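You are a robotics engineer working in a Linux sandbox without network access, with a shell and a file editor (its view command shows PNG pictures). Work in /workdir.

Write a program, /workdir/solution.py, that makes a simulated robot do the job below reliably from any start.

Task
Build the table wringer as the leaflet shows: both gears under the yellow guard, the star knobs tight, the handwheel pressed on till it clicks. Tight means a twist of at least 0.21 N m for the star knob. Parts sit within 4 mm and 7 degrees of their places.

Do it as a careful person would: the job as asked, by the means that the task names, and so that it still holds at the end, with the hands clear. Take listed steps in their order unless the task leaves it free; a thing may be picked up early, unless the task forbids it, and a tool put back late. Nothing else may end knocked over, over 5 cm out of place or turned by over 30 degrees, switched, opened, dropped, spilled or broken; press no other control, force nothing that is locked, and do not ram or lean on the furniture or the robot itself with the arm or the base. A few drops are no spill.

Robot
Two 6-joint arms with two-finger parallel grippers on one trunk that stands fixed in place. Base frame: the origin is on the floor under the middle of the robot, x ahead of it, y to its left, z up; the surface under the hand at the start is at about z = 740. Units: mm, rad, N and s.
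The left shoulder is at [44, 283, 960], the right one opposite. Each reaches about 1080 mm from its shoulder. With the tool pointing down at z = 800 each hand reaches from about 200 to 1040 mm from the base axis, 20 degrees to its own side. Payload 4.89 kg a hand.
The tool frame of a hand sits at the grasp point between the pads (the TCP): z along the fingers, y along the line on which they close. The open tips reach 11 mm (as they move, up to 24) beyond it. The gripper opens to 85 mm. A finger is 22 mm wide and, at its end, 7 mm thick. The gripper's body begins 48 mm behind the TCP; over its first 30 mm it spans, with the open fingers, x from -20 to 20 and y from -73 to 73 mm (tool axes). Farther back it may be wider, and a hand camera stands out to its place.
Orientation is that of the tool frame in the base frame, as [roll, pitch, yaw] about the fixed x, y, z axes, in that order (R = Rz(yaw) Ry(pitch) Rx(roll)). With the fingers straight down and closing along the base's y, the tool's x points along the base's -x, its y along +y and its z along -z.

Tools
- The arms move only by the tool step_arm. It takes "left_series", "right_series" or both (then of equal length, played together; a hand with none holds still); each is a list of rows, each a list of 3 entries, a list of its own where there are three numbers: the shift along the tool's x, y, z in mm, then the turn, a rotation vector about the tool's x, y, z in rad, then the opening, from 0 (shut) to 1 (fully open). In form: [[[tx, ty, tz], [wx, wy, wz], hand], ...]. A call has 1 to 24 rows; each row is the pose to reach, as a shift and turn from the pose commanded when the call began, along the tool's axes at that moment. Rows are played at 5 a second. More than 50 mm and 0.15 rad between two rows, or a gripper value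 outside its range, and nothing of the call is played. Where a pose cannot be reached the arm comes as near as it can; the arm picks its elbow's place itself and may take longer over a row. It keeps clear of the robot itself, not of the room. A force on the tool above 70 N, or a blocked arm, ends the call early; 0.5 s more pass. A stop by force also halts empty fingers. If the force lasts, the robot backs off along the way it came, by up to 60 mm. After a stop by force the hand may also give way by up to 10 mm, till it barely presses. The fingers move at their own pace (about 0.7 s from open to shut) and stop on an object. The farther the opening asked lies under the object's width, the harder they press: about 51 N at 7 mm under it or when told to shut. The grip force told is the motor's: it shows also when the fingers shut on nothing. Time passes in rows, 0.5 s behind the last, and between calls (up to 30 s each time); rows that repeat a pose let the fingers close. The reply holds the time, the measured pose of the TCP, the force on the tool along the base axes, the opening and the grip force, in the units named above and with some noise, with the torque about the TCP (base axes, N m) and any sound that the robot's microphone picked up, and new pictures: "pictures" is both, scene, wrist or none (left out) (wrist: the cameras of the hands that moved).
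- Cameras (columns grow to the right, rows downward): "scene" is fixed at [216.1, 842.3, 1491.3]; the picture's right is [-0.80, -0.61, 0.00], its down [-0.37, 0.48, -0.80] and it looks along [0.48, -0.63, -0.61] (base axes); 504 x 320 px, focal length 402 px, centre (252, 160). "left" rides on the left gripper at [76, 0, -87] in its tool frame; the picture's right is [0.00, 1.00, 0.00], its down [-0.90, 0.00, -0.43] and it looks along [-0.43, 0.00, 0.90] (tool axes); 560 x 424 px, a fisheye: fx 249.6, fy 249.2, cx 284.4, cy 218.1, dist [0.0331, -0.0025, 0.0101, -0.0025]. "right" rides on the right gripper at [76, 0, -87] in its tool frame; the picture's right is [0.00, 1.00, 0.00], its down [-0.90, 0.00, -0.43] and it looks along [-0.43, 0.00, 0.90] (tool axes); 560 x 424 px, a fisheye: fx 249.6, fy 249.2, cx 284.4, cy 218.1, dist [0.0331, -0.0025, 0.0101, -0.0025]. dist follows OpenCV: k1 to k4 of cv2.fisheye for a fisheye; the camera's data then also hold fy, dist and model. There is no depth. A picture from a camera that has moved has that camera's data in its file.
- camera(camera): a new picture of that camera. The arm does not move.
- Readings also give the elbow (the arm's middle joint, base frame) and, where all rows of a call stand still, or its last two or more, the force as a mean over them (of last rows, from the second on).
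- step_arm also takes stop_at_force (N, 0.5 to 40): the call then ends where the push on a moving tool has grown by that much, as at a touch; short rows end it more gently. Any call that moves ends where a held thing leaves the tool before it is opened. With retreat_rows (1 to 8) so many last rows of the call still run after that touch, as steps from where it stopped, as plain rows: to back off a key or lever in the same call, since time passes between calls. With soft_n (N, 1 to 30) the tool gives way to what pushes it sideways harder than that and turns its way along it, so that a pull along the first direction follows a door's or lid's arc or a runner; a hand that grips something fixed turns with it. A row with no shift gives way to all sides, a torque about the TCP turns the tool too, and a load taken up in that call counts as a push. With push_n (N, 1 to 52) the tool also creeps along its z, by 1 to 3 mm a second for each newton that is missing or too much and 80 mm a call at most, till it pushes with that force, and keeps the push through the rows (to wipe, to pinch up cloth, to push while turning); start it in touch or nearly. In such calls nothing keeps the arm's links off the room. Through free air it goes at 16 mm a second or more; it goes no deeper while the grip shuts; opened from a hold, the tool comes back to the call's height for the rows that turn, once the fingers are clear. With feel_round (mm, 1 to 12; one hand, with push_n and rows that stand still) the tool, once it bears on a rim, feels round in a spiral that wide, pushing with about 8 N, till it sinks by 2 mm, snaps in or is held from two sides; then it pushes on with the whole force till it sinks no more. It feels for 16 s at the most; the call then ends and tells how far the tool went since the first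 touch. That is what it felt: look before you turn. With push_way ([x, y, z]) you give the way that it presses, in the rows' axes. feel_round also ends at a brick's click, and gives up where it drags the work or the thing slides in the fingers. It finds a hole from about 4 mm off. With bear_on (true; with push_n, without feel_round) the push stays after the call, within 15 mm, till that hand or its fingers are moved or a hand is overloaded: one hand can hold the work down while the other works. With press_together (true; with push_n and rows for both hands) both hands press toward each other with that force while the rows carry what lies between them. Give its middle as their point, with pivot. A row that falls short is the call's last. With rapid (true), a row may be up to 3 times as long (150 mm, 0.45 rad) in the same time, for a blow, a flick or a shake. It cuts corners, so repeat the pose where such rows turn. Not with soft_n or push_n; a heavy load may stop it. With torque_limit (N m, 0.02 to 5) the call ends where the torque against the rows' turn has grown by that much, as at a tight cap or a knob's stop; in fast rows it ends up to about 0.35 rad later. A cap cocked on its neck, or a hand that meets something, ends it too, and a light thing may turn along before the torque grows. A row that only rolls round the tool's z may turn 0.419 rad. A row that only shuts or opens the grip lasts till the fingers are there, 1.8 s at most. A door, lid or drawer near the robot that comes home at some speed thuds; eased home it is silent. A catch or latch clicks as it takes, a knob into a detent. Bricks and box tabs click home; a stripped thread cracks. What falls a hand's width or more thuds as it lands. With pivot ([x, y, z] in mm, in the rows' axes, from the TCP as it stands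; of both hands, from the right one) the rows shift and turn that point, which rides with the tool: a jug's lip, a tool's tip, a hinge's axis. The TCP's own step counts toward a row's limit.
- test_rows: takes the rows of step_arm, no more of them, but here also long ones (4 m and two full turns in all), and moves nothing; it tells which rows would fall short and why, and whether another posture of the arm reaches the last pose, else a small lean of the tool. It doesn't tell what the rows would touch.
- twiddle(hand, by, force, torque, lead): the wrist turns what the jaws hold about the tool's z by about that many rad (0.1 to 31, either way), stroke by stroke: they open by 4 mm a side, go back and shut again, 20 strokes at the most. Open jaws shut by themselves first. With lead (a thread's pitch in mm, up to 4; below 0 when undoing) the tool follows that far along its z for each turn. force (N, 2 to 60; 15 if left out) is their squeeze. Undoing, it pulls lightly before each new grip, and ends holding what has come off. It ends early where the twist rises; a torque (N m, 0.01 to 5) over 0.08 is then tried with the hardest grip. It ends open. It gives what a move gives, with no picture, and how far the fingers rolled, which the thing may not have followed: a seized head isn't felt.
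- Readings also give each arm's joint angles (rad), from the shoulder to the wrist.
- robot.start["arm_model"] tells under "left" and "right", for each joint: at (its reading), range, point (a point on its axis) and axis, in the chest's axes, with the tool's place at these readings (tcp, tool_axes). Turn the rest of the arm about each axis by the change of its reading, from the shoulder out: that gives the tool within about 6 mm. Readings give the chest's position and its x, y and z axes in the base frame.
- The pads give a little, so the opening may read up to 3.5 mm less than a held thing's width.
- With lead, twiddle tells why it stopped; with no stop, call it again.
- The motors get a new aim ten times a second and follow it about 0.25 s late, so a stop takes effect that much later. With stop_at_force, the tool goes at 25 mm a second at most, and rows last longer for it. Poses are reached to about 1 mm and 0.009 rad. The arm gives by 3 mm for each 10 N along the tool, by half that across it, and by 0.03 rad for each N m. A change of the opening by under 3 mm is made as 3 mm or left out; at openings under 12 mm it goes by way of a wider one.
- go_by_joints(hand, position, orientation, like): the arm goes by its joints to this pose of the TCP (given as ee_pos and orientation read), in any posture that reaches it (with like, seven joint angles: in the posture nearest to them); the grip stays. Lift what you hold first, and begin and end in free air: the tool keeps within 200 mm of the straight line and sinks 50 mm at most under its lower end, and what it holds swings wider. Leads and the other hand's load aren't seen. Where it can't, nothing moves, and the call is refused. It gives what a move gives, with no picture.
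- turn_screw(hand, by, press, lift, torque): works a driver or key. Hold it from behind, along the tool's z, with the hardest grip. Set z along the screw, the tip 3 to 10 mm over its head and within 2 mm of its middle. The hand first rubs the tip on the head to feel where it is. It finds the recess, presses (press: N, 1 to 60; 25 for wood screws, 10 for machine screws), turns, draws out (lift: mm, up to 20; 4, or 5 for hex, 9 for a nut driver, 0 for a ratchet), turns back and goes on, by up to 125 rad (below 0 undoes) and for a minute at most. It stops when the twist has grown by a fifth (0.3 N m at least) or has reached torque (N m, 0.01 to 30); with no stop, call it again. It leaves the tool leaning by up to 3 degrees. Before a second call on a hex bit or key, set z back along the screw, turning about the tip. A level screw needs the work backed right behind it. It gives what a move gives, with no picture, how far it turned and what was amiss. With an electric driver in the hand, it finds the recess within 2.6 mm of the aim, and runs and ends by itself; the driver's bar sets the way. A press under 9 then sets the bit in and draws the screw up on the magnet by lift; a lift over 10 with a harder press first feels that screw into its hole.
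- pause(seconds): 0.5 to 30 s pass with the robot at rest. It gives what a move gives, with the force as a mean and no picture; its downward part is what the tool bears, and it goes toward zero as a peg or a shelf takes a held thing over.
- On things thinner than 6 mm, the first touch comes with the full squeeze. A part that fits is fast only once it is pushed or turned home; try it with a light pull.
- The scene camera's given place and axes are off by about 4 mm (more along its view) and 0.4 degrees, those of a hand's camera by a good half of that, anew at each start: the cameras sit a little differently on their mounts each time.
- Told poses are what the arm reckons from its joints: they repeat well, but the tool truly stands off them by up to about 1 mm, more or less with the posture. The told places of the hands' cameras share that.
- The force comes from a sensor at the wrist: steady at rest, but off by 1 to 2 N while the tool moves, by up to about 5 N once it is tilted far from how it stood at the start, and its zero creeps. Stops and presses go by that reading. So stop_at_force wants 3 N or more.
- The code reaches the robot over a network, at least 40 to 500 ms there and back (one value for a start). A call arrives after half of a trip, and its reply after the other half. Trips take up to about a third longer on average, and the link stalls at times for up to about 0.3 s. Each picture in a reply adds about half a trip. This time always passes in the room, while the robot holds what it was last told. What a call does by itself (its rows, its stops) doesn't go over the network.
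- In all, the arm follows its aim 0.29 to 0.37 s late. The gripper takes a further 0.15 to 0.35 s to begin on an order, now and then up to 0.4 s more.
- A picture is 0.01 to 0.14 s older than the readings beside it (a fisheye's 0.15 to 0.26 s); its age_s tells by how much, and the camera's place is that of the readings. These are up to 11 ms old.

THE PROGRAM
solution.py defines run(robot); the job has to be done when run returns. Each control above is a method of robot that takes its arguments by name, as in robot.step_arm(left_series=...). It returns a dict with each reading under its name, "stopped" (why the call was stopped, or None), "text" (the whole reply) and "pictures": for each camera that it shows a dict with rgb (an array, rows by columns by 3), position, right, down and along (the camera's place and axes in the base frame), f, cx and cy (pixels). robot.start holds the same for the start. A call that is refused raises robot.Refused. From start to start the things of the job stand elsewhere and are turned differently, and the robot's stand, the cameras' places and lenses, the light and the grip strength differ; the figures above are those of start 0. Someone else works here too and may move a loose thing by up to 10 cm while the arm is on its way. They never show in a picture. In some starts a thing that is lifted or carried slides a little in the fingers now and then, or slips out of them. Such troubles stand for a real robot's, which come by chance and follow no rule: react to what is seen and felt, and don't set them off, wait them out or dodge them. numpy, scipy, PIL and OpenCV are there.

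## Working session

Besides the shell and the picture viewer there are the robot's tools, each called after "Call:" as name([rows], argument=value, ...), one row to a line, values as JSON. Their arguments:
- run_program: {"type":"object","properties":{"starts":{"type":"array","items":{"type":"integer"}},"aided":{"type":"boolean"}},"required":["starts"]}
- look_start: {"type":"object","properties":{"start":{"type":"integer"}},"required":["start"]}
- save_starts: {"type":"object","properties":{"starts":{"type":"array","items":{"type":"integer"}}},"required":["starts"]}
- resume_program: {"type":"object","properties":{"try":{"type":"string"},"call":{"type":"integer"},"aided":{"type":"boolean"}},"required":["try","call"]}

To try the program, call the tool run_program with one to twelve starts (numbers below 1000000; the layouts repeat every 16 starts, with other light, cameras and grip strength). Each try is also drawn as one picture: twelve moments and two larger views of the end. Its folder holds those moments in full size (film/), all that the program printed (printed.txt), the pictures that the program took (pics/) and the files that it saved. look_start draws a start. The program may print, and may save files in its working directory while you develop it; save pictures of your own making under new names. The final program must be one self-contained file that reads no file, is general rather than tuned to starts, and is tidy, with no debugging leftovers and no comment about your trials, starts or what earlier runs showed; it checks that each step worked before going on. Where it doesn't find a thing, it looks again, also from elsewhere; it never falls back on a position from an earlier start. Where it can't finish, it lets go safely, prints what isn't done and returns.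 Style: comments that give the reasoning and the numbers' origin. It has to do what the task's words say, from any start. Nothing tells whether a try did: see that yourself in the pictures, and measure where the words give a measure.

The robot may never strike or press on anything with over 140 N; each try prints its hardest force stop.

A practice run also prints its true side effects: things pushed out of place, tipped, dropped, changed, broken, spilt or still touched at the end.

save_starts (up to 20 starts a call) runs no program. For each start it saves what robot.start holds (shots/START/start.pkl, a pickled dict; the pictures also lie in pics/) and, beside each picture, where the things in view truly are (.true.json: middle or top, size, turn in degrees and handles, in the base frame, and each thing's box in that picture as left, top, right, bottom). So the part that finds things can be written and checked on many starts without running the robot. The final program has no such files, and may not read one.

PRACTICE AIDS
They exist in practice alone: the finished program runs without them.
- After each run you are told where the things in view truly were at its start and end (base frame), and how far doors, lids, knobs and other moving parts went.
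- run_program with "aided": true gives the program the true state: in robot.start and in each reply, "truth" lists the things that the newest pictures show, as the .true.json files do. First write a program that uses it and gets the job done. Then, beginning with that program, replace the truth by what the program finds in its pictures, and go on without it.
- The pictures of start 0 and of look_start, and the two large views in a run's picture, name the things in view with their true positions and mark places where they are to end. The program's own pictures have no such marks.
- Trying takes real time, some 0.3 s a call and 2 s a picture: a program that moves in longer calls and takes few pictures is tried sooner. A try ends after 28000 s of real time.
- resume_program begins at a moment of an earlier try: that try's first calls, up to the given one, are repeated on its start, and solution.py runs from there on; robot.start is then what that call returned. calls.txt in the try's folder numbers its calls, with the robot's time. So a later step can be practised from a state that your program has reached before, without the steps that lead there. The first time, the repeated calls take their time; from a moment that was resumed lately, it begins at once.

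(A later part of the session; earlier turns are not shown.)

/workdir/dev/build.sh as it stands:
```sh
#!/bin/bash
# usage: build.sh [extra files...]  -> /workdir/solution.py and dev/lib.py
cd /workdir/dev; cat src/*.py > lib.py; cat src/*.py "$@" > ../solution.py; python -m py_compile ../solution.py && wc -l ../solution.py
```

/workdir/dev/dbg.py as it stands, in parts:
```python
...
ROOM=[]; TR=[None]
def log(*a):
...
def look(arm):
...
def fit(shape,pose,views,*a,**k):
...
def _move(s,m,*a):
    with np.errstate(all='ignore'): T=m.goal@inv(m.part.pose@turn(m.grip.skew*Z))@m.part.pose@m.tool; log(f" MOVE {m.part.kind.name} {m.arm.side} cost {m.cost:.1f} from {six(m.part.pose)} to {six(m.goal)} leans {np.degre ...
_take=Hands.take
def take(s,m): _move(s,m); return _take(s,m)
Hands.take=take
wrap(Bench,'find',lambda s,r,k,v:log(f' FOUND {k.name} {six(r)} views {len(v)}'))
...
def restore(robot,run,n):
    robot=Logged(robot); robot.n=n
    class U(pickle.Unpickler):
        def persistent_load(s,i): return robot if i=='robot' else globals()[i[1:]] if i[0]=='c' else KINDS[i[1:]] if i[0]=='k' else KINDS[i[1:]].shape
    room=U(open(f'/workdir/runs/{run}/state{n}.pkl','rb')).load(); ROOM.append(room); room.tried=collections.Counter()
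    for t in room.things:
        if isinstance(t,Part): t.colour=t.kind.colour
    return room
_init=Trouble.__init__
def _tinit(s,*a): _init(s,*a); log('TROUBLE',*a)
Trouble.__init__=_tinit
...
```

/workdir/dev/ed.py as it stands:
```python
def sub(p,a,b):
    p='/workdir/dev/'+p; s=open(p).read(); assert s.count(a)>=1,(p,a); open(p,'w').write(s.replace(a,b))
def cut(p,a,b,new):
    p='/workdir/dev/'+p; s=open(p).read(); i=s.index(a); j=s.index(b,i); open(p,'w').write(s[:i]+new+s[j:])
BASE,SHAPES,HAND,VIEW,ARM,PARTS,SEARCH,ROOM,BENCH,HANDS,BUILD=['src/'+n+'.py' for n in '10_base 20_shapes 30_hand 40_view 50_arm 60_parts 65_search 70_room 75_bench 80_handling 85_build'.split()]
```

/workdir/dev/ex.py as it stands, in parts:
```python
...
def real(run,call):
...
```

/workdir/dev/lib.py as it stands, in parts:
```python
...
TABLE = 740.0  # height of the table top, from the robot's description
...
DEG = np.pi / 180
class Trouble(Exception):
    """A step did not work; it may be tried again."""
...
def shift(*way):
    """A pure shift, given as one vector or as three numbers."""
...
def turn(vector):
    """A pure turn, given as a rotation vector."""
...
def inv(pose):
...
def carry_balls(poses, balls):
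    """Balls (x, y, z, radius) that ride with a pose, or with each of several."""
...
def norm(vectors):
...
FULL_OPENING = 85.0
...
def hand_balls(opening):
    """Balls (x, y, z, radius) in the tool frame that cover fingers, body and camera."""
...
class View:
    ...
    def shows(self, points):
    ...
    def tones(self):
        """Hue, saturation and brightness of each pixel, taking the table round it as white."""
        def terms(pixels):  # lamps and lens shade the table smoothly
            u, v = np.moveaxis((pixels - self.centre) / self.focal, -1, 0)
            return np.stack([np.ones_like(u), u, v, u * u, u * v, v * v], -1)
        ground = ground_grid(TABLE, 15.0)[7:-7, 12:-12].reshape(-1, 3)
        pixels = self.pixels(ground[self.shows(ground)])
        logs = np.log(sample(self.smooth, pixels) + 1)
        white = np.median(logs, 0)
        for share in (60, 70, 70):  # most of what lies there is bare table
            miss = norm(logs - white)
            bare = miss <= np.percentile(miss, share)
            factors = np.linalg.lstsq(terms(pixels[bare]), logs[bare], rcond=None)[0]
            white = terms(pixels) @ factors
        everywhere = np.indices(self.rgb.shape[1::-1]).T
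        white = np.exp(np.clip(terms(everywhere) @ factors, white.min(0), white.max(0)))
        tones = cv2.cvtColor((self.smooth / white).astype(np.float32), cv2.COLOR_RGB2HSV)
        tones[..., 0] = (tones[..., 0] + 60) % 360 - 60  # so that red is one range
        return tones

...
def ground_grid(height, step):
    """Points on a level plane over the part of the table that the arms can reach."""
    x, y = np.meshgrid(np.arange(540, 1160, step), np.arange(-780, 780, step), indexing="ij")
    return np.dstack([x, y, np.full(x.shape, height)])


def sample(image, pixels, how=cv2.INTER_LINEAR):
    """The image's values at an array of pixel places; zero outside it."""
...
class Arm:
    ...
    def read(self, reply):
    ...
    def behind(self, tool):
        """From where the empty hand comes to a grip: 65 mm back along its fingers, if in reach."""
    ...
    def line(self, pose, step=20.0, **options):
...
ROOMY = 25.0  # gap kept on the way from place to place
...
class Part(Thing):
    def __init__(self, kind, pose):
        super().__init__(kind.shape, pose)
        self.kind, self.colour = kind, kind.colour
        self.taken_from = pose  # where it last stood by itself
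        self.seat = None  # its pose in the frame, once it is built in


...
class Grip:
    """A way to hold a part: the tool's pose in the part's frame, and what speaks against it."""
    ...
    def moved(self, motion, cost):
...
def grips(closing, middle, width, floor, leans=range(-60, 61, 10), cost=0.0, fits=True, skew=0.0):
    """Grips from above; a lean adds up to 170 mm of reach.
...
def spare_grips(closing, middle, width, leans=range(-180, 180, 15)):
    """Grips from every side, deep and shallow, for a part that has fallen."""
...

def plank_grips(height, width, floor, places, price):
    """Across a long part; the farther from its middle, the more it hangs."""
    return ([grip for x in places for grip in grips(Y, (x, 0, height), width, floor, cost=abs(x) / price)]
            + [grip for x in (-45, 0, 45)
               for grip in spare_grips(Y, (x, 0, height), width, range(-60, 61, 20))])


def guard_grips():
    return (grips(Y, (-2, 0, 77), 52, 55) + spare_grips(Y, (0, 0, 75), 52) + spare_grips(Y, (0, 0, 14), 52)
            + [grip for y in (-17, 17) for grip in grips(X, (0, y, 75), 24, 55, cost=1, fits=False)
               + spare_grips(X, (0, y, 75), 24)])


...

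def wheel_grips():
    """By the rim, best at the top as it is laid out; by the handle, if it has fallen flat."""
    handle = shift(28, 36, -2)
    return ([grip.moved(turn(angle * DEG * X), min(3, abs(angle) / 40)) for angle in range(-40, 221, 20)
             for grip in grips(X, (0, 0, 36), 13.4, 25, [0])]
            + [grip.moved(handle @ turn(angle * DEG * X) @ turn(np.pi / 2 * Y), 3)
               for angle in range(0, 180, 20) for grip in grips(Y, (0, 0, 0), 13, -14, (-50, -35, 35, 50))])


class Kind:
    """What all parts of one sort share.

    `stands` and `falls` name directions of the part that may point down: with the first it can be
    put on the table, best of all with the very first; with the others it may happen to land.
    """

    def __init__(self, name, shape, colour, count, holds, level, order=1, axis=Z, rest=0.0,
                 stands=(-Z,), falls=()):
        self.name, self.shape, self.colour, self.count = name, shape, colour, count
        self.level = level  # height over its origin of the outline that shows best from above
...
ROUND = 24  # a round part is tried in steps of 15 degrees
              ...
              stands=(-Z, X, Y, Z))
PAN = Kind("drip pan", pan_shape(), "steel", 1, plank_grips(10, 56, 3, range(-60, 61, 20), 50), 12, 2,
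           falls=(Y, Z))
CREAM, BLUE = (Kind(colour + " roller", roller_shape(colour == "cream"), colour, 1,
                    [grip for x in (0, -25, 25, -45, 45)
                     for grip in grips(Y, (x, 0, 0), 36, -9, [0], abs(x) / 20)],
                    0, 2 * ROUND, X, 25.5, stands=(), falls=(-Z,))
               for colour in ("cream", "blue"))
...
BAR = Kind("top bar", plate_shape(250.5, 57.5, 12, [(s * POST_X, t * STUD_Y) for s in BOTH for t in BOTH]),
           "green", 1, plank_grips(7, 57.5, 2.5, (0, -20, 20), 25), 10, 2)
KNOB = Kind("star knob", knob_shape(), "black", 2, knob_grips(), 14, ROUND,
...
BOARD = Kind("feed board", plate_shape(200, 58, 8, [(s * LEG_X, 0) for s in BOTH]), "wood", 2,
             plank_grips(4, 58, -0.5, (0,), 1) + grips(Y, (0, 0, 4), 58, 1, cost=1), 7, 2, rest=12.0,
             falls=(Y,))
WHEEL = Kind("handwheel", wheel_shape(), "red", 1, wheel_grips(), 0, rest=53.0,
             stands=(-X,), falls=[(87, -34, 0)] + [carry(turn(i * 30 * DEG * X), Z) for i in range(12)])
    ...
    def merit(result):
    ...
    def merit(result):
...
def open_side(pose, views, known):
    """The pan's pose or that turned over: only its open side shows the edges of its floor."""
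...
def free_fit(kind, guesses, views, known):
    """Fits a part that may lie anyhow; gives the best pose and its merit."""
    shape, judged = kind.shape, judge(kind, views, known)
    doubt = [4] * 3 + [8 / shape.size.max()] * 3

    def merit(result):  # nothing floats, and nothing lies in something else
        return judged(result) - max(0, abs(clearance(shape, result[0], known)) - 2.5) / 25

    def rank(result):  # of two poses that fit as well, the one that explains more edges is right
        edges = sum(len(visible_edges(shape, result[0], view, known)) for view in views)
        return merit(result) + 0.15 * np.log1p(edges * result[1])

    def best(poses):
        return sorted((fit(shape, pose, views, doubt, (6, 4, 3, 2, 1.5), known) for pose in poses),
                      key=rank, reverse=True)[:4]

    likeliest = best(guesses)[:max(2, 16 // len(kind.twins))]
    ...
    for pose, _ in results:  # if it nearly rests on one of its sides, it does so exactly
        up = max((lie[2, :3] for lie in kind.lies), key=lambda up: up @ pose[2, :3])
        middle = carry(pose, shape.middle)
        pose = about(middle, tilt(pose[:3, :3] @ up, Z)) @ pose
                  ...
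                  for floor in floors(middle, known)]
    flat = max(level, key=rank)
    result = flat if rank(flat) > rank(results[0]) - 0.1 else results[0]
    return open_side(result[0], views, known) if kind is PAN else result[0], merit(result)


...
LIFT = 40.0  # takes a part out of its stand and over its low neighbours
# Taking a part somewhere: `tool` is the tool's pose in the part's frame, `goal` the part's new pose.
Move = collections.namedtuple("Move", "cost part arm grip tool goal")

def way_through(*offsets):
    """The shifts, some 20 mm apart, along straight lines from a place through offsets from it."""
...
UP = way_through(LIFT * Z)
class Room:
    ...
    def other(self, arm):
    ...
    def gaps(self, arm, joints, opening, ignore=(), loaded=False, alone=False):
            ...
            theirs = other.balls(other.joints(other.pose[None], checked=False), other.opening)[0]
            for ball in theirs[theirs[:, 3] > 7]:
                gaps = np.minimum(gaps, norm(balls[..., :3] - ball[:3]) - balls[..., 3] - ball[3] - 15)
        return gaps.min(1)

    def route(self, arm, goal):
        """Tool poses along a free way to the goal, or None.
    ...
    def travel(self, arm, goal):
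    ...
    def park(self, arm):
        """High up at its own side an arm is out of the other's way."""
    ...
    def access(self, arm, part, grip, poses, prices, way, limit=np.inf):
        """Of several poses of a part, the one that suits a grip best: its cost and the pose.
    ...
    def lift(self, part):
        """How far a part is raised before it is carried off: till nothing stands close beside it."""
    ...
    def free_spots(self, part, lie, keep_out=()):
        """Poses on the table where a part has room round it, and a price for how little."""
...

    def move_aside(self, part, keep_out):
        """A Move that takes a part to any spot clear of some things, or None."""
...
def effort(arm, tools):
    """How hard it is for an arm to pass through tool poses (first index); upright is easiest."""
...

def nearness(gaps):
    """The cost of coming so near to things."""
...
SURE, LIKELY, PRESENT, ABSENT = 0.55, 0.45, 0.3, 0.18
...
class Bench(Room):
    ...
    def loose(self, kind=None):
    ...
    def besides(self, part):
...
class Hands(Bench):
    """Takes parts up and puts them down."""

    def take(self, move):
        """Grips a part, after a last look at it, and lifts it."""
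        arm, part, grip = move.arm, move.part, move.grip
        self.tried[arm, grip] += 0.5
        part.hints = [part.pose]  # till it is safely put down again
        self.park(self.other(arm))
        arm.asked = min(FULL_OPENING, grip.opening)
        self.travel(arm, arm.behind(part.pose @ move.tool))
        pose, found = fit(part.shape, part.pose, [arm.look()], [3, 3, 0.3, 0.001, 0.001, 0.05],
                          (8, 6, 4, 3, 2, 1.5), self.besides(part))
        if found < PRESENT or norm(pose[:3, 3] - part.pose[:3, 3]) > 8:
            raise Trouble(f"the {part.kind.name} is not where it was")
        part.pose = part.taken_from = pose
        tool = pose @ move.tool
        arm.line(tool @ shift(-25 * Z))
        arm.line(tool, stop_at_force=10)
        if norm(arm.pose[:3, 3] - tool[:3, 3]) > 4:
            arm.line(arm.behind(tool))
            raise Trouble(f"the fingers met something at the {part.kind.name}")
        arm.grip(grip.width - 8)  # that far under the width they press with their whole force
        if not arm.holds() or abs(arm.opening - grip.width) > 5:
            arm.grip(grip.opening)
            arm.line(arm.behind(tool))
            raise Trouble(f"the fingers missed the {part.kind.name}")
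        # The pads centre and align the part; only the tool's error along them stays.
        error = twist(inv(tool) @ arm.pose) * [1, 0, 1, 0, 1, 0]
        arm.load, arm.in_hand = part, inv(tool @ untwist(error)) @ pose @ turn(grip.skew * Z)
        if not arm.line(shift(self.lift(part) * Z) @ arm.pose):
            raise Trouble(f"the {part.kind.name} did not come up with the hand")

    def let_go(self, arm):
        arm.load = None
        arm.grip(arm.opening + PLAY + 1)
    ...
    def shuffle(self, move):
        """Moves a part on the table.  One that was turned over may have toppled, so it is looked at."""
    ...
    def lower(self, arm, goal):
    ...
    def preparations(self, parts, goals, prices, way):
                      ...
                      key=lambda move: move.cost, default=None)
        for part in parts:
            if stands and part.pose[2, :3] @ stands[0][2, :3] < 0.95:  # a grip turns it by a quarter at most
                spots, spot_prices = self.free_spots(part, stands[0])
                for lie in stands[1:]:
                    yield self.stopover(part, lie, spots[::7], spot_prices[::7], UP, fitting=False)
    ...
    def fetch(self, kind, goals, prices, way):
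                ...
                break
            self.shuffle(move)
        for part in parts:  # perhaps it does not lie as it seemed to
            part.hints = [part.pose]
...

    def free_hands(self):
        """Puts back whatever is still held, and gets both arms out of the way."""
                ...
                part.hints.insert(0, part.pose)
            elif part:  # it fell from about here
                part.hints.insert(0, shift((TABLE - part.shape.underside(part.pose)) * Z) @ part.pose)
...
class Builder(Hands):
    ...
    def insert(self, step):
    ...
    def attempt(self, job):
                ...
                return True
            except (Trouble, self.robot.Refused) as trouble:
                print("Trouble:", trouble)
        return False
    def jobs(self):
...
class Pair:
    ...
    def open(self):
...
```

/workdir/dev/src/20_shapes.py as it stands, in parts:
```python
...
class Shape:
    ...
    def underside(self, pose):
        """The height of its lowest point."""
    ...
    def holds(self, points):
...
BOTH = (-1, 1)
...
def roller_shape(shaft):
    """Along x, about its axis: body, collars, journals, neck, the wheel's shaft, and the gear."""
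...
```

View /workdir/view/a.png

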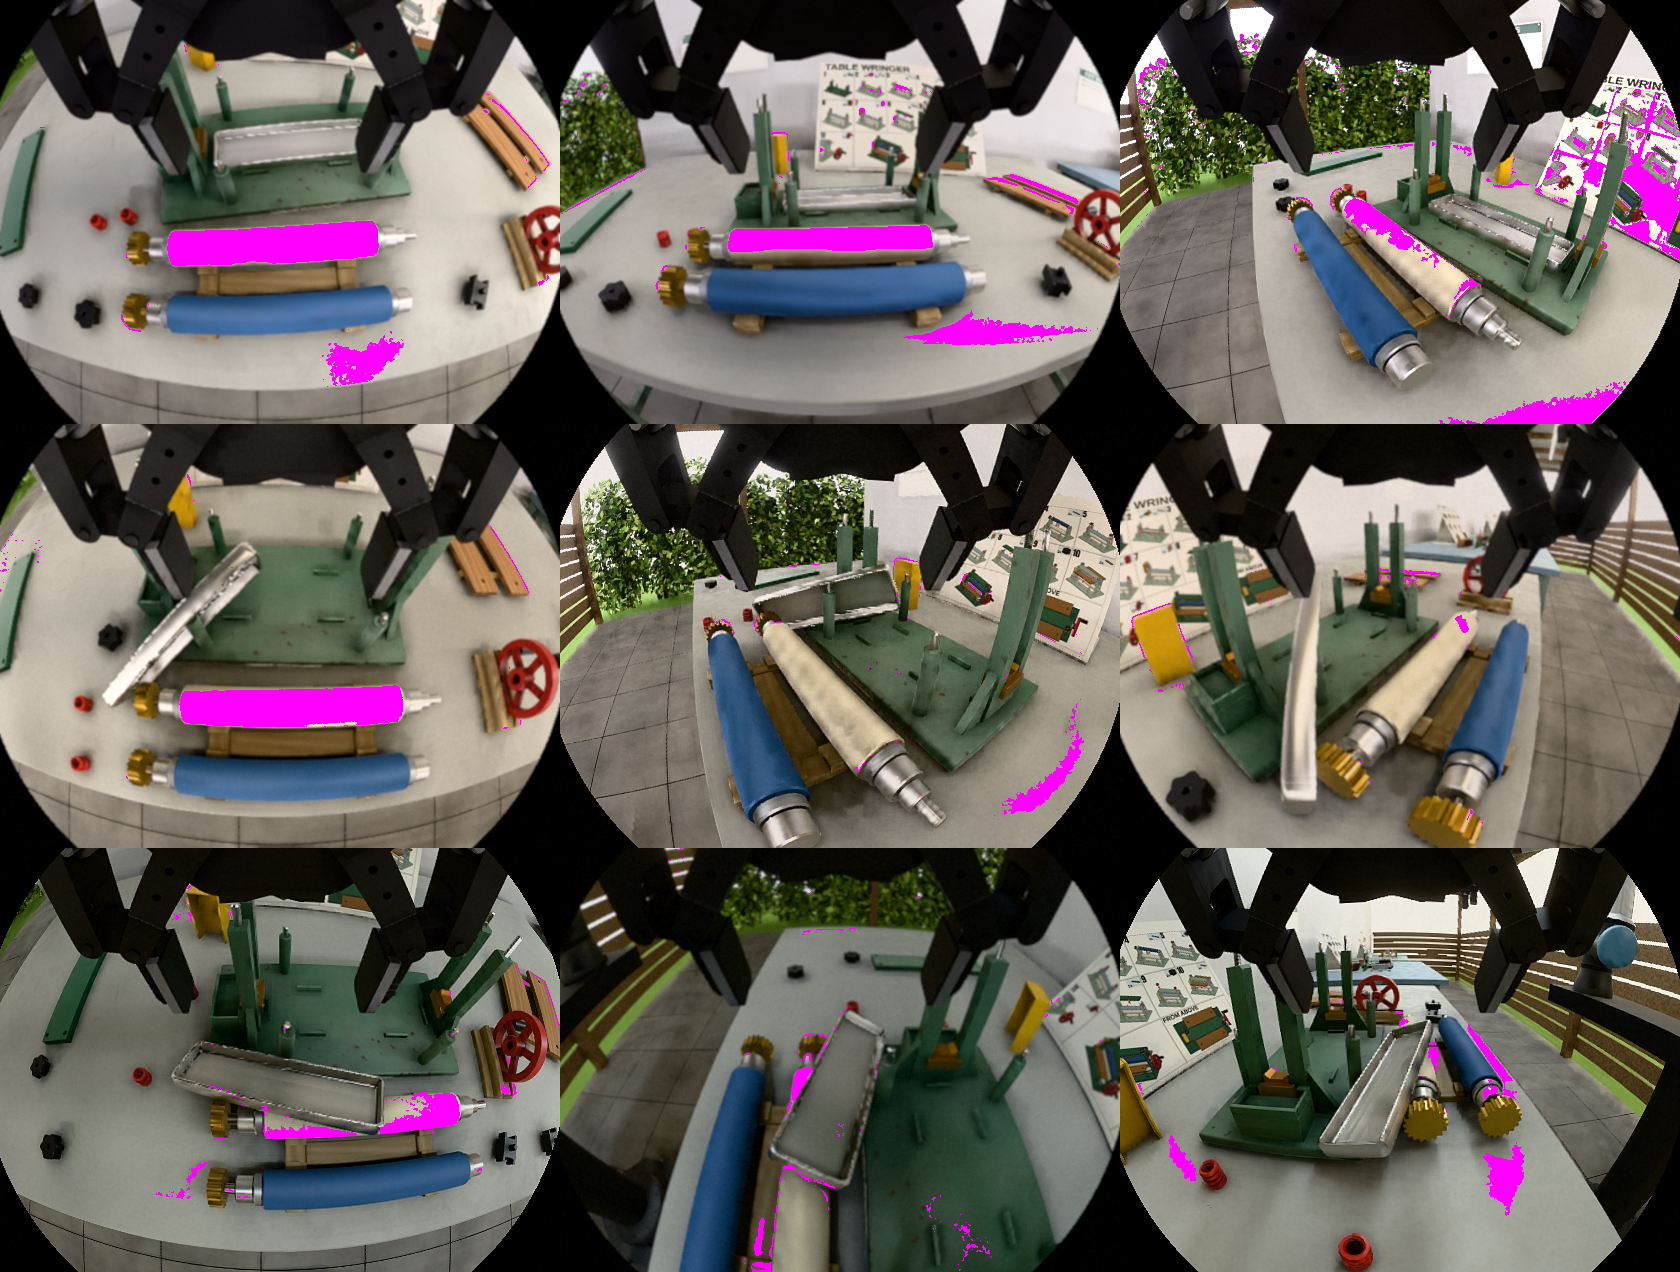

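```bash
cd /workdir/dev; cat > e.py <<'E'
from ed import *
cut(VIEW,'''        ground = ground_grid(TABLE, 15.0)''','''        everywhere = np''','''        ground = ground_grid(TABLE, 15.0)[7:-7, 12:-12].reshape(-1, 3)
        pixels = self.pixels(ground[self.shows(ground)])
        logs = np.log(sample(self.smooth, pixels) + 1)
        tints = logs - logs.mean(1, keepdims=True)
        miss = norm(tints - np.median(tints, 0))
        grey = miss <= max(0.05, np.median(miss))  # most of what lies there is bare table
        pixels, logs = pixels[grey], logs[grey]
        white = np.median(logs, 0)
        for share in (70, 80, 80):
            miss = norm(logs - white)
            bare = miss <= np.percentile(miss, share)
            factors = np.linalg.lstsq(terms(pixels[bare]), logs[bare], rcond=None)[0]
            white = terms(pixels) @ factors
''')
E
python e.py; ./build.sh dbg.py; python t.py
```

```text
2525 ../solution.py
033_start44 325 [[38.71, 41.02, 42.67], [0.13, 0.15, 0.17], [1.14, 1.31, 1.37]]
033_start44 327 [[35.74, 37.9, 39.99], [0.12, 0.15, 0.35], [0.47, 1.15, 1.24]]
033_start44 330 [[36.32, 40.19, 44.62], [0.11, 0.14, 0.16], [0.79, 1.19, 1.29]]
033_start45 125 [[38.9, 40.65, 43.05], [0.09, 0.13, 0.18], [1.03, 1.33, 1.38]]
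033_start45 128 [[32.88, 40.48, 67.15], [0.02, 0.06, 0.12], [0.95, 1.29, 1.43]]
033_start45 131 [[25.09, 35.45, 225.57], [0.02, 0.05, 0.1], [0.82, 1.28, 1.4]]
033_start47 178 [[22.57, 39.52, 44.56], [0.04, 0.11, 0.15], [0.72, 1.16, 1.48]]
033_start47 181 [[33.47, 39.32, 71.02], [0.05, 0.13, 0.18], [0.69, 0.92, 1.4]]
033_start47 184 [[-26.57, 39.63, 269.24], [0.02, 0.07, 0.36], [0.38, 0.84, 1.37]]
```

View /workdir/view/a.png

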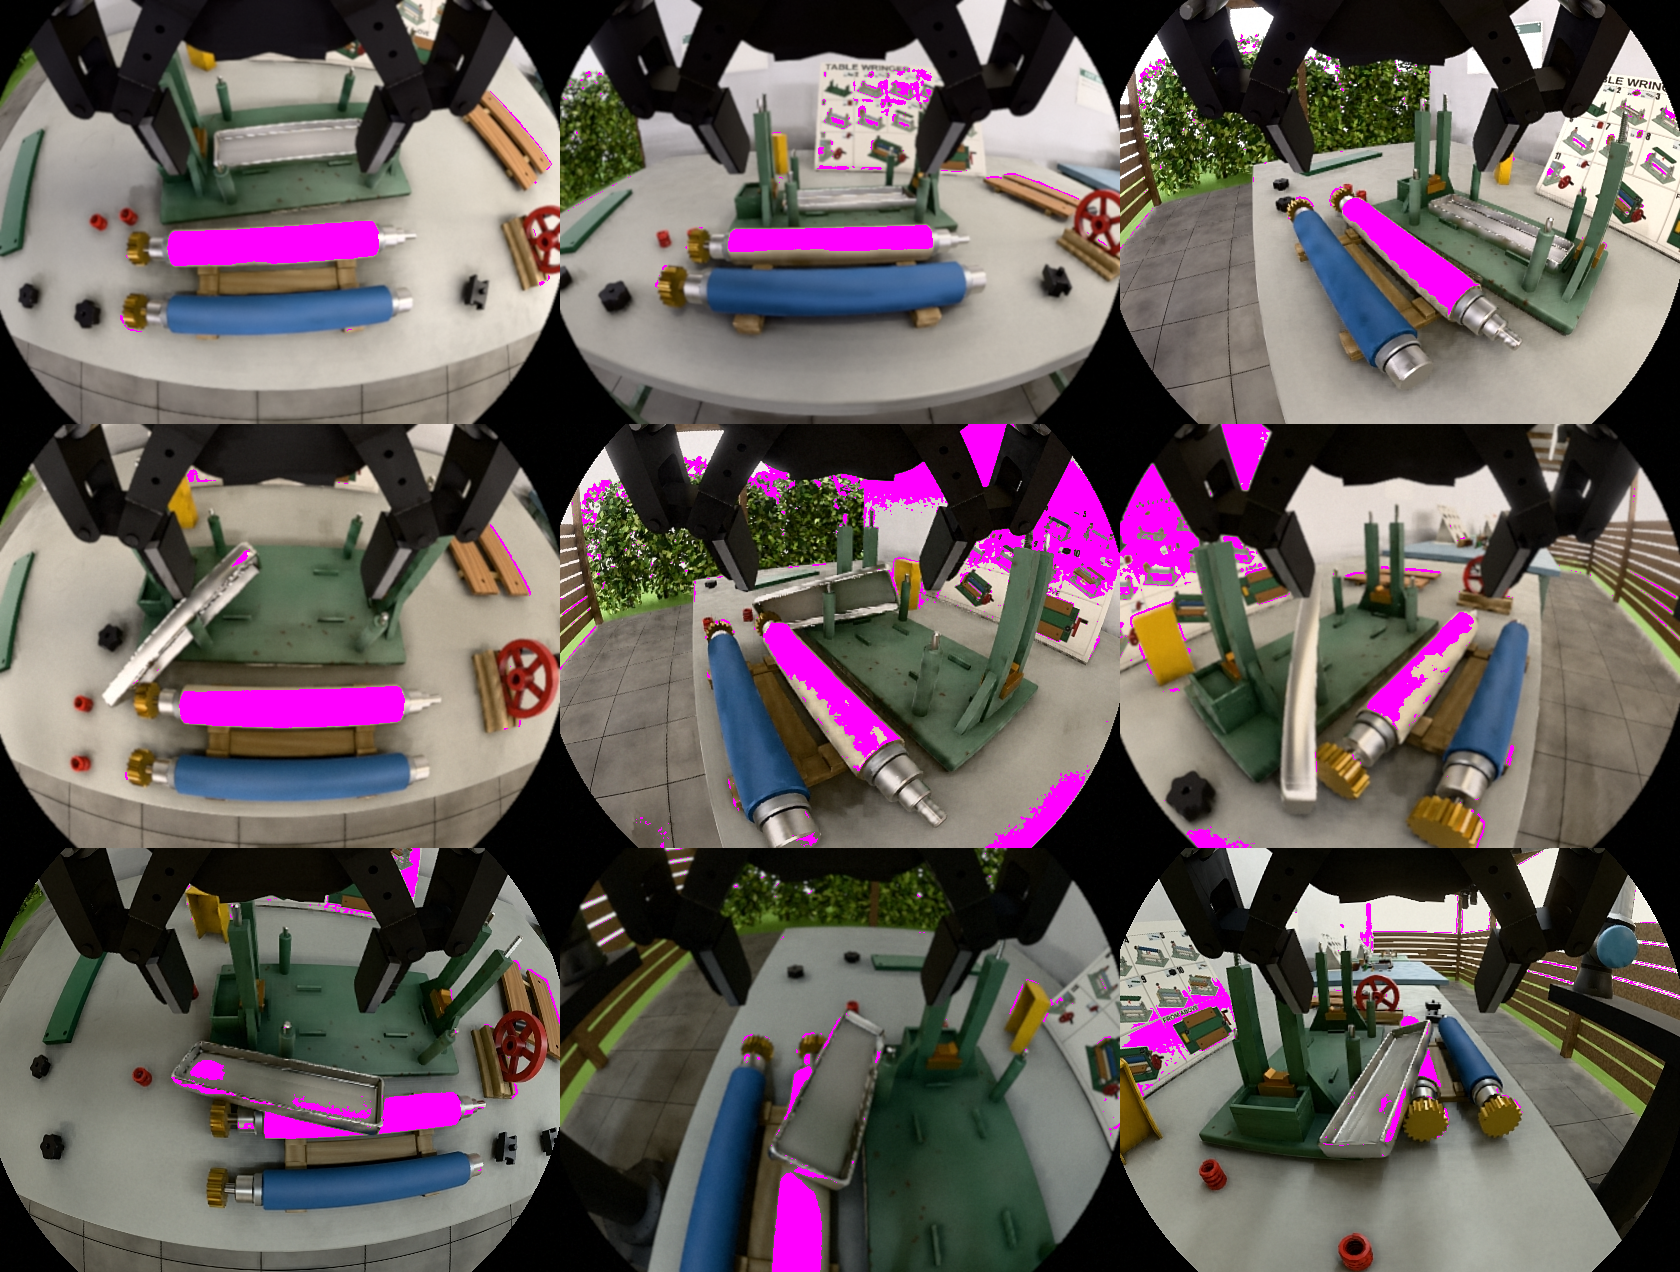

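```bash
cd /workdir/dev; cat > e.py <<'E'
from ed import *
# --- grips
cut(PARTS,'def plank_grips','\n\ndef guard_grips','''def plank_grips(size, height, floor, places, price):
    """Across a long part; the farther from its middle, the more it hangs."""
    width, thickness = size
    found = [grip for x in places for grip in grips(Y, (x, 0, height), width, floor, cost=abs(x) / price)]
    for x in (-50, 0, 50):  # after a fall also from below, or by its faces
        found += spare_grips(Y, (x, 0, height), width, range(-180, 180, 20))
        found += [grip.moved(shift(thickness / 2 * Z) @ turn(s * np.pi / 2 * X), 1) for s in BOTH
                  for grip in spare_grips(Y, (x, 0, width / 2 - 12), thickness, (-30, 0, 30))]
    return found


def roller_grips():
    """Square to the axis, so that it cannot roll out; shallow where something lies beside it."""
    return ([grip for x in (0, -25, 25, -45, 45) for floor in (-9, -3)
             for grip in grips(Y, (x, 0, 0), 36, floor, [0], abs(x) / 20 + (floor + 9) / 2)]
            + [grip for x in (-55, 0, 55) for grip in spare_grips(Y, (x, 0, 0), 36, (-40, -20, 20, 40))
               if grip.cost < 4])
''')
cut(PARTS,'def wheel_grips','\n\nclass Kind','''def wheel_grips():
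    """By the rim, best at the top as it is laid out; by the handle or the hub, if it has fallen flat."""
    found = [grip.moved(turn(angle * DEG * X), min(3, abs(angle) / 40)) for angle in range(-40, 221, 20)
             for grip in grips(X, (0, 0, 36), 13.4, 25, [0])]
    for angle in np.arange(0, 180, 20) * DEG:
        found += [grip.moved(shift(28, 36, -2) @ turn(angle * X) @ turn(np.pi / 2 * Y), 3)
                  for grip in grips(Y, (0, 0, 0), 13, -14, range(-50, 51, 25), fits=False)]
        found += [grip.moved(turn(angle * X) @ turn(-np.pi / 2 * Y), 3)
                  for grip in grips(Y, (0, 0, 11), 25, 7.3, (-15, 0, 15), fits=False)]
    return found
''')
sub(PARTS,'''plank_grips(10, 56, 3, range(-60, 61, 20), 50)''','''plank_grips((56, 16), 10, 3, range(-60, 61, 20), 50)''')
sub(PARTS,'''plank_grips(7, 57.5, 2.5, (0, -20, 20), 25), 10, 2)''','''plank_grips((57.5, 12), 7, 2.5, (0, -20, 20), 25), 10, 2, falls=(Y, Z))''')
sub(PARTS,'''plank_grips(4, 58, -0.5, (0,), 1)''','''plank_grips((58, 8), 4, -0.5, (0,), 1)''')
sub(PARTS,'''             falls=(Y,))''','''             falls=(Y, Z))''')
cut(PARTS,'''CREAM, BLUE =''','''BLACK =''','''CREAM, BLUE = (Kind(colour + " roller", roller_shape(colour == "cream"), colour, 1, roller_grips(),
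                    0, 2 * ROUND, X, 25.5, stands=(), falls=(-Z,)) for colour in ("cream", "blue"))
''')
# --- search
sub(SEARCH,'''        up = max((lie[2, :3] for lie in kind.lies), key=lambda up: up @ pose[2, :3])
''','''        up = max((lie[2, :3] for lies in kind.lies for lie in lies @ kind.copies), key=lambda up: up @ pose[2, :3])
''')
sub(SEARCH,'''    result = flat if rank(flat) > rank(results[0]) - 0.1 else results[0]
    return open_side(result[0], views, known) if kind is PAN else result[0], merit(result)''','''    pose, found = flat if rank(flat) > rank(results[0]) - 0.1 else results[0]
    if kind is PAN:
        pose = open_side(pose, views, known)
    elif kind in (BAR, BOARD) and pose[2, 2] < 0:  # their two faces are alike
        pose = pose @ kind.twins[1]
    return pose, merit((pose, found))''')
sub(VIEW,"np.arange(540, 1160, step), np.arange(-780, 780, step)","np.arange(570, 1160, step), np.arange(-705, 705, step)")
sub(VIEW,"[7:-7, 12:-12]","[5:-7, 7:-7]")
# --- planning
sub(ROOM,'''Move = collections.namedtuple("Move", "cost part arm grip tool goal")''','''# From a goal in the air, the other arm makes the `onward` Move.
Move = collections.namedtuple("Move", "cost part arm grip tool goal onward", defaults=(None, None))''')
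sub(ROOM,'''            for ball in theirs[theirs[:, 3] > 7]:
                gaps = np.minimum(gaps, norm(balls[..., :3] - ball[:3]) - balls[..., 3] - ball[3] - 15)
        return gaps.min(1)''','''            return np.minimum(gaps.min(1), apart(balls, theirs[theirs[:, 3] > 7]) - 15)
        return gaps.min(1)''')
sub(ROOM,'''def nearness(gaps):''','''def apart(balls, others):
    """The least gap between some balls, or each row of balls, and other balls."""
    return np.min([(norm(balls[..., :3] - ball[:3]) - balls[..., 3] - ball[3]).min(-1) for ball in others], 0)


def nearness(gaps):''')
sub(ROOM,'''    def move_aside(self''','''    def meeting(self, part, goals, prices, way):
        """A Move into the air, where the other hand takes a part over for a goal; or None."""
        kind, up, givers, takers = part.kind, way_through(self.lift(part) * Z), [], []
        for grip, arm in itertools.product(kind.holds, self.arms):
            price = grip.cost + self.tried[arm, grip]
            cost, start = self.access(arm, part, grip, part.pose @ kind.copies, price, up)
            if cost < np.inf:
                givers.append(Move(cost, part, arm, grip, inv(part.pose) @ start @ grip.pose))
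            cost, goal = self.access(arm, part, grip, goals, prices + price, way) if grip.fits else (np.inf, None)
            if cost < np.inf:
                takers += [Move(cost, part, arm, grip, copy @ grip.pose, goal @ inv(copy))
                           for copy in kind.copies[::1 + len(kind.copies) // 10]]
        places = np.array([shift(x, y, TABLE + height) for x in (730, 830) for y in (-300, 0, 300)
                           for height in (150, 220, 290)])
        turns = np.array([turn(vector) for vector in Rotation.random(300, 0).as_rotvec()])
        spots = (places[:, None] @ turns @ shift(-kind.shape.middle)).reshape(-1, 4, 4)
        balls = carry_balls(spots, kind.shape.balls)
        spots = spots[np.min([thing.gaps(balls).min(1) for thing in self.things if thing is not part], 0) > ROOMY]
        back, found = np.array([shift(-far * Z) for far in (0, 35, 70)]), []  # both hands pass these

        def hand(move):
            return carry_balls(move.tool @ back, hand_balls(round(move.grip.opening)))

        for giver, taker in sorted(itertools.product(givers, takers), key=lambda pair: pair[0].cost + pair[1].cost):
            pair = giver, taker
            if giver.arm is taker.arm or min(apart(hand(a), hand(b)[0]).min() for a, b in (pair, pair[::-1])) < 10:
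                continue
            costs = (sum(effort(move.arm, spots @ move.tool @ back[:, None]) + move.cost for move in pair)
                     + (spots[:, 2, 3] - TABLE) / 100)
            for i in np.argsort(costs)[:np.isfinite(costs).sum()][:15]:
                joints = [move.arm.joints(spots[i] @ move.tool @ back) for move in pair]
                ours, theirs = (move.arm.balls(rows, move.grip.opening) for move, rows in zip(pair, joints))
                if (apart(ours[:1], theirs[0][theirs[0][:, 3] > 30]) > ROOMY
                        and apart(theirs, ours[0][ours[0][:, 3] > 30]).min() > ROOMY
                        and all(self.gaps(move.arm, rows, move.grip.opening, [part], alone=True).min() > ROOMY
                                for move, rows in zip(pair, joints))):
                    found.append(giver._replace(cost=costs[i], goal=spots[i], onward=taker))
                    break
            if len(found) == 25:
                break
        return min(found, key=lambda move: move.cost, default=None)

    def move_aside(self''')
# --- handling
cut(HANDS,'    def take(self','''        arm.line(tool @ shift(-25 * Z))''','''    def take(self, move):
        """Grips a part and lifts it."""
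        arm, part = move.arm, move.part
        part.hints = [part.pose]  # till it is safely put down again
        self.park(self.other(arm))
        self.grasp(move, [arm], [3, 3, 0.3, 0.001, 0.001, 0.05])
        part.taken_from = part.pose
        if not arm.line(shift(self.lift(part) * Z) @ arm.pose):
            raise Trouble(f"the {part.kind.name} did not come up with the hand")

    def hand_over(self, move):
        """Passes a part from hand to hand, which can also turn it over."""
        self.take(move)
        self.travel(move.arm, move.goal @ inv(move.arm.in_hand))
        self.grasp(move.onward, self.arms, [2, 2, 2, 0.03, 0.03, 0.03])
        self.let_go(move.arm)
        self.park(move.arm)

    def grasp(self, move, looking, doubt):
        """Grips a part after a last look at it."""
        arm, part, grip = move.arm, move.part, move.grip
        self.tried[arm, grip] += 0.5
        arm.asked = min(FULL_OPENING, grip.opening)
        self.travel(arm, arm.behind(part.pose @ move.tool))
        pose, found = fit(part.shape, part.pose, [arm.look() for arm in looking], doubt,
                          (8, 6, 4, 3, 2, 1.5), self.besides(part))
        if found < PRESENT or norm(pose[:3, 3] - part.pose[:3, 3]) > 8:
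            raise Trouble(f"the {part.kind.name} is not where it was")
        part.pose, tool = pose, pose @ move.tool
''')
sub(HANDS,'''        if not arm.line(shift(self.lift(part) * Z) @ arm.pose):
            raise Trouble(f"the {part.kind.name} did not come up with the hand")

    def let_go''','''
    def let_go''')
sub(HANDS,'''        for part in parts:
            if stands and part.pose[2, :3]''','''        for part in parts:
            if part.shape.size.max() > 80:  # large enough for two hands
                yield self.meeting(part, goals, prices, way)
            if stands and part.pose[2, :3]''')
sub(HANDS,'''            self.shuffle(move)
        for part in parts:  # perhaps''','''            if move.onward:
                self.hand_over(move)
                return move.onward
            self.shuffle(move)
        for part in parts:  # perhaps''')
cut(HANDS,'''    def free_hands(self''','''            elif part:  # it fell''','''    def put_away(self, arm):
        """Sets down a held part: where it was taken from or laid out, else where there is room."""
        part = arm.load
        spots, prices = self.free_spots(part, part.kind.lies[0])
        _, goal = self.access(arm, part, Grip(inv(arm.in_hand), arm.opening),
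                              np.vstack([[part.taken_from, part.laid_out], spots]), np.r_[0, 1, 2 + prices], UP)
        over = None if goal is None else shift(LIFT * Z) @ goal @ inv(arm.in_hand)
        if over is not None and self.route(arm, over) is not None:
            self.travel(arm, over)
            self.lower(arm, goal)
        else:  # down onto whatever is under it
            arm.line(shift((TABLE - 4 - part.shape.underside(part.pose)) * Z) @ arm.pose, 10, stop_at_force=5)

    def free_hands(self):
        """Puts away whatever is still held, and gets both arms out of the way."""
        for arm in sorted(self.arms, key=lambda arm: arm.load is None):
            part = arm.load
            if part and arm.holds():
                self.put_away(arm)
                part.hints.insert(0, part.pose)
''')
sub(PARTS,'''        self.taken_from = pose  # where it last stood by itself''','''        self.laid_out = self.taken_from = pose  # where it stood by itself at first, and last''')
sub(BUILD,'''            except (Trouble, self.robot.Refused) as trouble:
''','''            except Exception as trouble:  # a refused call too; whatever it was, the hands are freed next
''')
sub('dbg.py','''        if isinstance(t,Part): t.colour=t.kind.colour
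''','''        if isinstance(t,Part):
            t.colour=t.kind.colour
            if not hasattr(t,'laid_out'): t.laid_out=t.taken_from
''')
sub('dbg.py','''_take=Hands.take
def take(s,m): _move(s,m); return _take(s,m)
Hands.take=take''','''_grasp=Hands.grasp
def grasp(s,m,*a): _move(s,m); return _grasp(s,m,*a)
Hands.grasp=grasp
_print=print
def print(*a,**k):
    if len(a)>1 and isinstance(a[1],Exception) and not isinstance(a[1],Trouble): log('TROUBLE EXC',repr(a[1])[:200]); log(traceback.format_exc())
    _print(*a,**k)''')
E
python e.py; ./build.sh dbg.py; cat ex.py; cat mm.sh; sed -n 1,60p mock.py
```

```text
2620 ../solution.py
# helpers to look into the mock's last checkpoint of a layout
import mock,sys,os,glob
from mock import *
import re
def load(n,job=-1):
    mock.START=n; path=f'/tmp/m{n}/state%s.pkl'%re.findall(r'JOB .* call (\d+)',open(f'/tmp/m{n}/trace.txt').read())[job]
    os.makedirs('/tmp/m',exist_ok=True); os.chdir('/tmp/m'); S.ROOM.clear()
    robot=Logged(Mock(n))
    class U(pickle.Unpickler):
        def persistent_load(s,i): return robot if i=='robot' else getattr(S,i[1:]) if i[0]=='c' else KINDS[i[1:]] if i[0]=='k' else KINDS[i[1:]].shape
    b=U(open(path,'rb')).load(); S.ROOM.append(b); return b
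def nm(t): return getattr(getattr(t,'kind',None),'name','stand')
def why(b,arm,tools,opening,ignore=(),loaded=False):
    J=arm.joints(np.reshape(tools,(-1,4,4)))
    if np.isnan(J).any(): return 'unreachable'
    B=arm.balls(J,opening,loaded); H=hand_balls(round(opening)); out=[]
    for t in b.things+['table']:
        if t in ignore or t is arm.load: continue
        g=(B[...,2]-B[...,3]-TABLE+2) if t=='table' else t.gaps(B); g=g+3*(B[...,3]<6.5); i=np.unravel_index(g.argmin(),g.shape)
        out.append((float(round(g.min(),1)),t if t=='table' else nm(t),H[i[1]].round().tolist() if i[1]<len(H) else f'link{i[1]-len(H)}'))
    return sorted(out)[:2],'elbow %.2f'%J[:,2].min()
def plot(b,extra=()):
    im=np.full((700,1300,3),255,np.uint8); px=lambda p:np.c_[650-p[:,1],1200-p[:,0]].round().astype(np.int32)
    for t in sorted(b.things,key=lambda t:t.middle[2]):
        for p in t.shape.solids: cv2.polylines(im,[cv2.convexHull(px(carry(t.pose,p.corners)))],True,(0,0,0),1)
        cv2.putText(im,nm(t)[:6],tuple(px(t.middle[None])[0].tolist()),0,.4,(255,0,0))
    for x in range(600,1200,100): cv2.putText(im,str(x),(0,1200-x),0,.4,(0,0,255))
    for y in range(-600,601,100): cv2.putText(im,str(y),(650-y,695),0,.4,(0,0,255))
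    return im
def real(run,call):
    n=int(run.split('start')[1])%16; mock.START=n; os.makedirs('/tmp/m',exist_ok=True); os.chdir('/tmp/m'); S.ROOM.clear()
    return restore(Mock(n),run,call)
#!/bin/bash
cd /workdir/dev; A=(); B=(); i=0; for n in "$@"; do if (( i++ % 2 )); then B+=($n); else A+=($n); fi; done
(OMP_NUM_THREADS=1 python mock.py ${A[@]} > /tmp/ma.txt 2>&1 &  OMP_NUM_THREADS=1 python mock.py ${B[@]} > /tmp/mb.txt 2>&1; wait); cat /tmp/ma.txt /tmp/mb.txt | grep -v -e Done -e 'jobs done 19' -e RuntimeW -e 'if m: T' | sed 's/, 740.0, -\?0.0, -\?0.0//g'
# kinematic stand-in for the robot with perfect sight: tests the planning only
import sys,pickle,os; sys.path.insert(0,'/workdir')
import solution as S, numpy as np
from solution import *
from scipy.spatial.transform import Rotation
from lay import things
WH={}
class Mock:
    Refused=ZeroDivisionError
    def __init__(s,start): s.start=pickle.load(open(f'/workdir/shots/{start}/start.pkl','rb')); s.start['truth']=[]; s.t=0
    def step_arm(s,**k):
        o=dict(stopped=None,text='')
        for a in S.ROOM[0].arms:
            rows=k.get(a.side+'_series'); P=a.pose
            if rows:
                assert len(rows)<=24; last=a.pose; n=len(rows)
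                for r in rows:
                    P=a.pose@untwist(np.r_[r[0],r[1]]); d=twist(inv(last)@P); last=P
                    m=3 if k.get("rapid") else 1; assert norm(d[:3])<=50*m and norm(d[3:])<=.15*m,d
                    if np.isnan(a.joints(P)).any(): log('UNREACHABLE',a.side,six(P))
                    elif 'press_together' in k or sys._getframe(3).f_code.co_name=='both':
                        g=S.ROOM[0].gaps(a,a.joints(P)[None],a.asked,S.ROOM[0].loose(BOARD)+[S.ROOM[0].frame]*(not S.ROOM[0].done>2),alone=True)[0]
                        if g<4: log('GAP',a.side,round(g,1),six(P))
            op=a.asked
            fr=sys._getframe(1)
            while fr:
                if fr.f_code.co_name in('take','_take') and 'grip' in fr.f_locals: a.width=fr.f_locals['grip'].width
                if fr.f_code.co_name=='drag_frame' and 'holds' in fr.f_locals: a.width=13
                if fr.f_code.co_name=='touch' and k.get('stop_at_force'): o['stopped']='touch'
                if fr.f_code.co_name=='press_wheel' and k.get('push_n',0)>25: o['heard']='snap'
                fr=fr.f_back
            if a.asked==0 and S.ROOM[0].done>2: a.width=0
            if op<getattr(a,"width",0): op=a.width
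            o.update({a.side+'_ee_pos':P[:3,3].round(1).tolist(),a.side+'_orientation':Rotation.from_matrix(P[:3,:3]).as_euler('xyz').tolist(),a.side+'_contact_force':[0,0,0],a.side+'_moment':[0,0,0],a.side+'_opening':op,a.side+'_gripper_force':50})
        s.t+=.2*n+1; o['t']=round(s.t,1)
        return o
class V: call=0
Arm.look=lambda a:V()
S.fit=lambda shape,pose,*a,**k:(pose,.8)
Pair.pressing=lambda s:True
def tighten(s,arm,axis):
    for a in np.linspace(0,STROKE,7):
        if np.isnan(arm.joints(about(axis,turn(-a*Z))@arm.pose)).any(): log('UNREACHABLE stroke')
Builder.tighten=tighten; Builder.gauge_pan=lambda *a:None
def survey(s):
    s.things=[from_truth(t) for t in things(START) if t['name'] in NAMES]; s.frame=[t for t in s.things if t.kind is FRAME][0]
    s.things.append(Part(WHEEL,pickle.load(open('/workdir/dev/wheels.pkl','rb'))[START]))
    s.rest=stand(ROLLER_REST,s.loose(BLUE)+s.loose(CREAM)); s.things+=[s.rest,stand(BOARD_REST,s.loose(BOARD)),stand(WHEEL_REST,s.loose(WHEEL))]
    p=np.vstack([t.balls[:,:2] for t in s.things]); s.area=p.min(0),np.minimum(p.max(0),[1060,np.inf])
Builder.survey=survey
def attempt(s,job):
    try: job(); return True
    except Trouble as t: print('   TROUBLE',t); return False
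Builder.attempt=attempt
if __name__=='__main__':
    import time
    for START in map(int,sys.argv[1:]):
        os.makedirs(f'/tmp/m{START}',exist_ok=True); os.chdir(f'/tmp/m{START}'); S.ROOM.clear(); S.TR[0]=None; t0=time.time(); S.run(Mock(START))
        L=open('trace.txt').read().splitlines(); import re
        print(START,*[l for l in L if 'STATION' in l],f'{time.time()-t0:.0f}s t={S.ROOM[0].robot.t}')
```

```bash
cd /workdir/dev; sed -i "s/in('take','_take')/in('grasp','_grasp')/" mock.py; cat > t.py <<'E'
from ex import *
import time
rng=np.random.default_rng(1)
for run,call,kind,lies in (('033_start46',632,WHEEL,(0,1)),('030_start35',None,WHEEL,(0,1)),('033_start45',100,PAN,(1,2)),('033_start46',392,BAR,(1,))):
  for lie in lies:
    for k in range(3):
        if call is None: call=int(re.findall(r'JOB 17 .* call (\d+)',open(f'/workdir/runs/{run}/trace.txt').read())[0])
        S.TR[0]=None; b=real(run,call); part=b.loose(kind)[0]
        for a in b.arms: a.robot=b.robot
        sp,pr=b.free_spots(part,kind.lies[lie]); sp=sp[(np.abs(sp[:,1,3])<420)&(sp[:,0,3]<980)]; part.pose=sp[rng.integers(len(sp))]
        t0=time.time()
        try: b.jobs()[b.done][1](); r='ok'
        except Trouble as e: r=str(e)
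        print(run,kind.name,lie,r,'%.0fs'%(time.time()-t0))
        for l in open('trace.txt'):
            if re.match(' MOVE|UNRE|GAP',l): print('     ',l.strip()[:190])
E
time python t.py 2>&1 | tail -90
```

```text
Traceback (most recent call last):
  File "/workdir/dev/t.py", line 12, in <module>
    try: b.jobs()[b.done][1](); r='ok'
         ~~~~~~~~~~~~~~~~~~~^^
  File "/workdir/solution.py", line 2342, in hang_wheel
    self.enter(move.arm, place, 28 * out, 17 * out, slack=4)
    ~~~~~~~~~~^^^^^^^^^^^^^^^^^^^^^^^^^^^^^^^^^^^^^^^^^^^^^^
  File "/workdir/solution.py", line 2144, in enter
    self.bring_over(arm, place, offset + door)
    ~~~~~~~~~~~~~~~^^^^^^^^^^^^^^^^^^^^^^^^^^^
  File "/workdir/solution.py", line 2101, in bring_over
    self.sight_load(arm, view)
    ~~~~~~~~~~~~~~~^^^^^^^^^^^
  File "/workdir/solution.py", line 2585, in sight_load
    P=arm.load.pose; _sl(s,arm,v); d=six(inv(P)@arm.load.pose)
                     ~~~^^^^^^^^^
  File "/workdir/solution.py", line 1756, in sight_load
    merit, swing = judge(part.kind, [view], self.besides(part)), min(0.04, 4 / part.shape.size.max())
                   ~~~~~^^^^^^^^^^^^^^^^^^^^^^^^^^^^^^^^^^^^^^^
  File "/workdir/solution.py", line 1072, in judge
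    own = unexplained(colour, view, known) > 0
          ~~~~~~~~~~~^^^^^^^^^^^^^^^^^^^^^
  File "/workdir/solution.py", line 1036, in unexplained
    mask = view.coloured(colour)
           ^^^^^^^^^^^^^
AttributeError: 'V' object has no attribute 'coloured'
real	0m4.724s
user	0m4.914s
sys	0m0.248s
```

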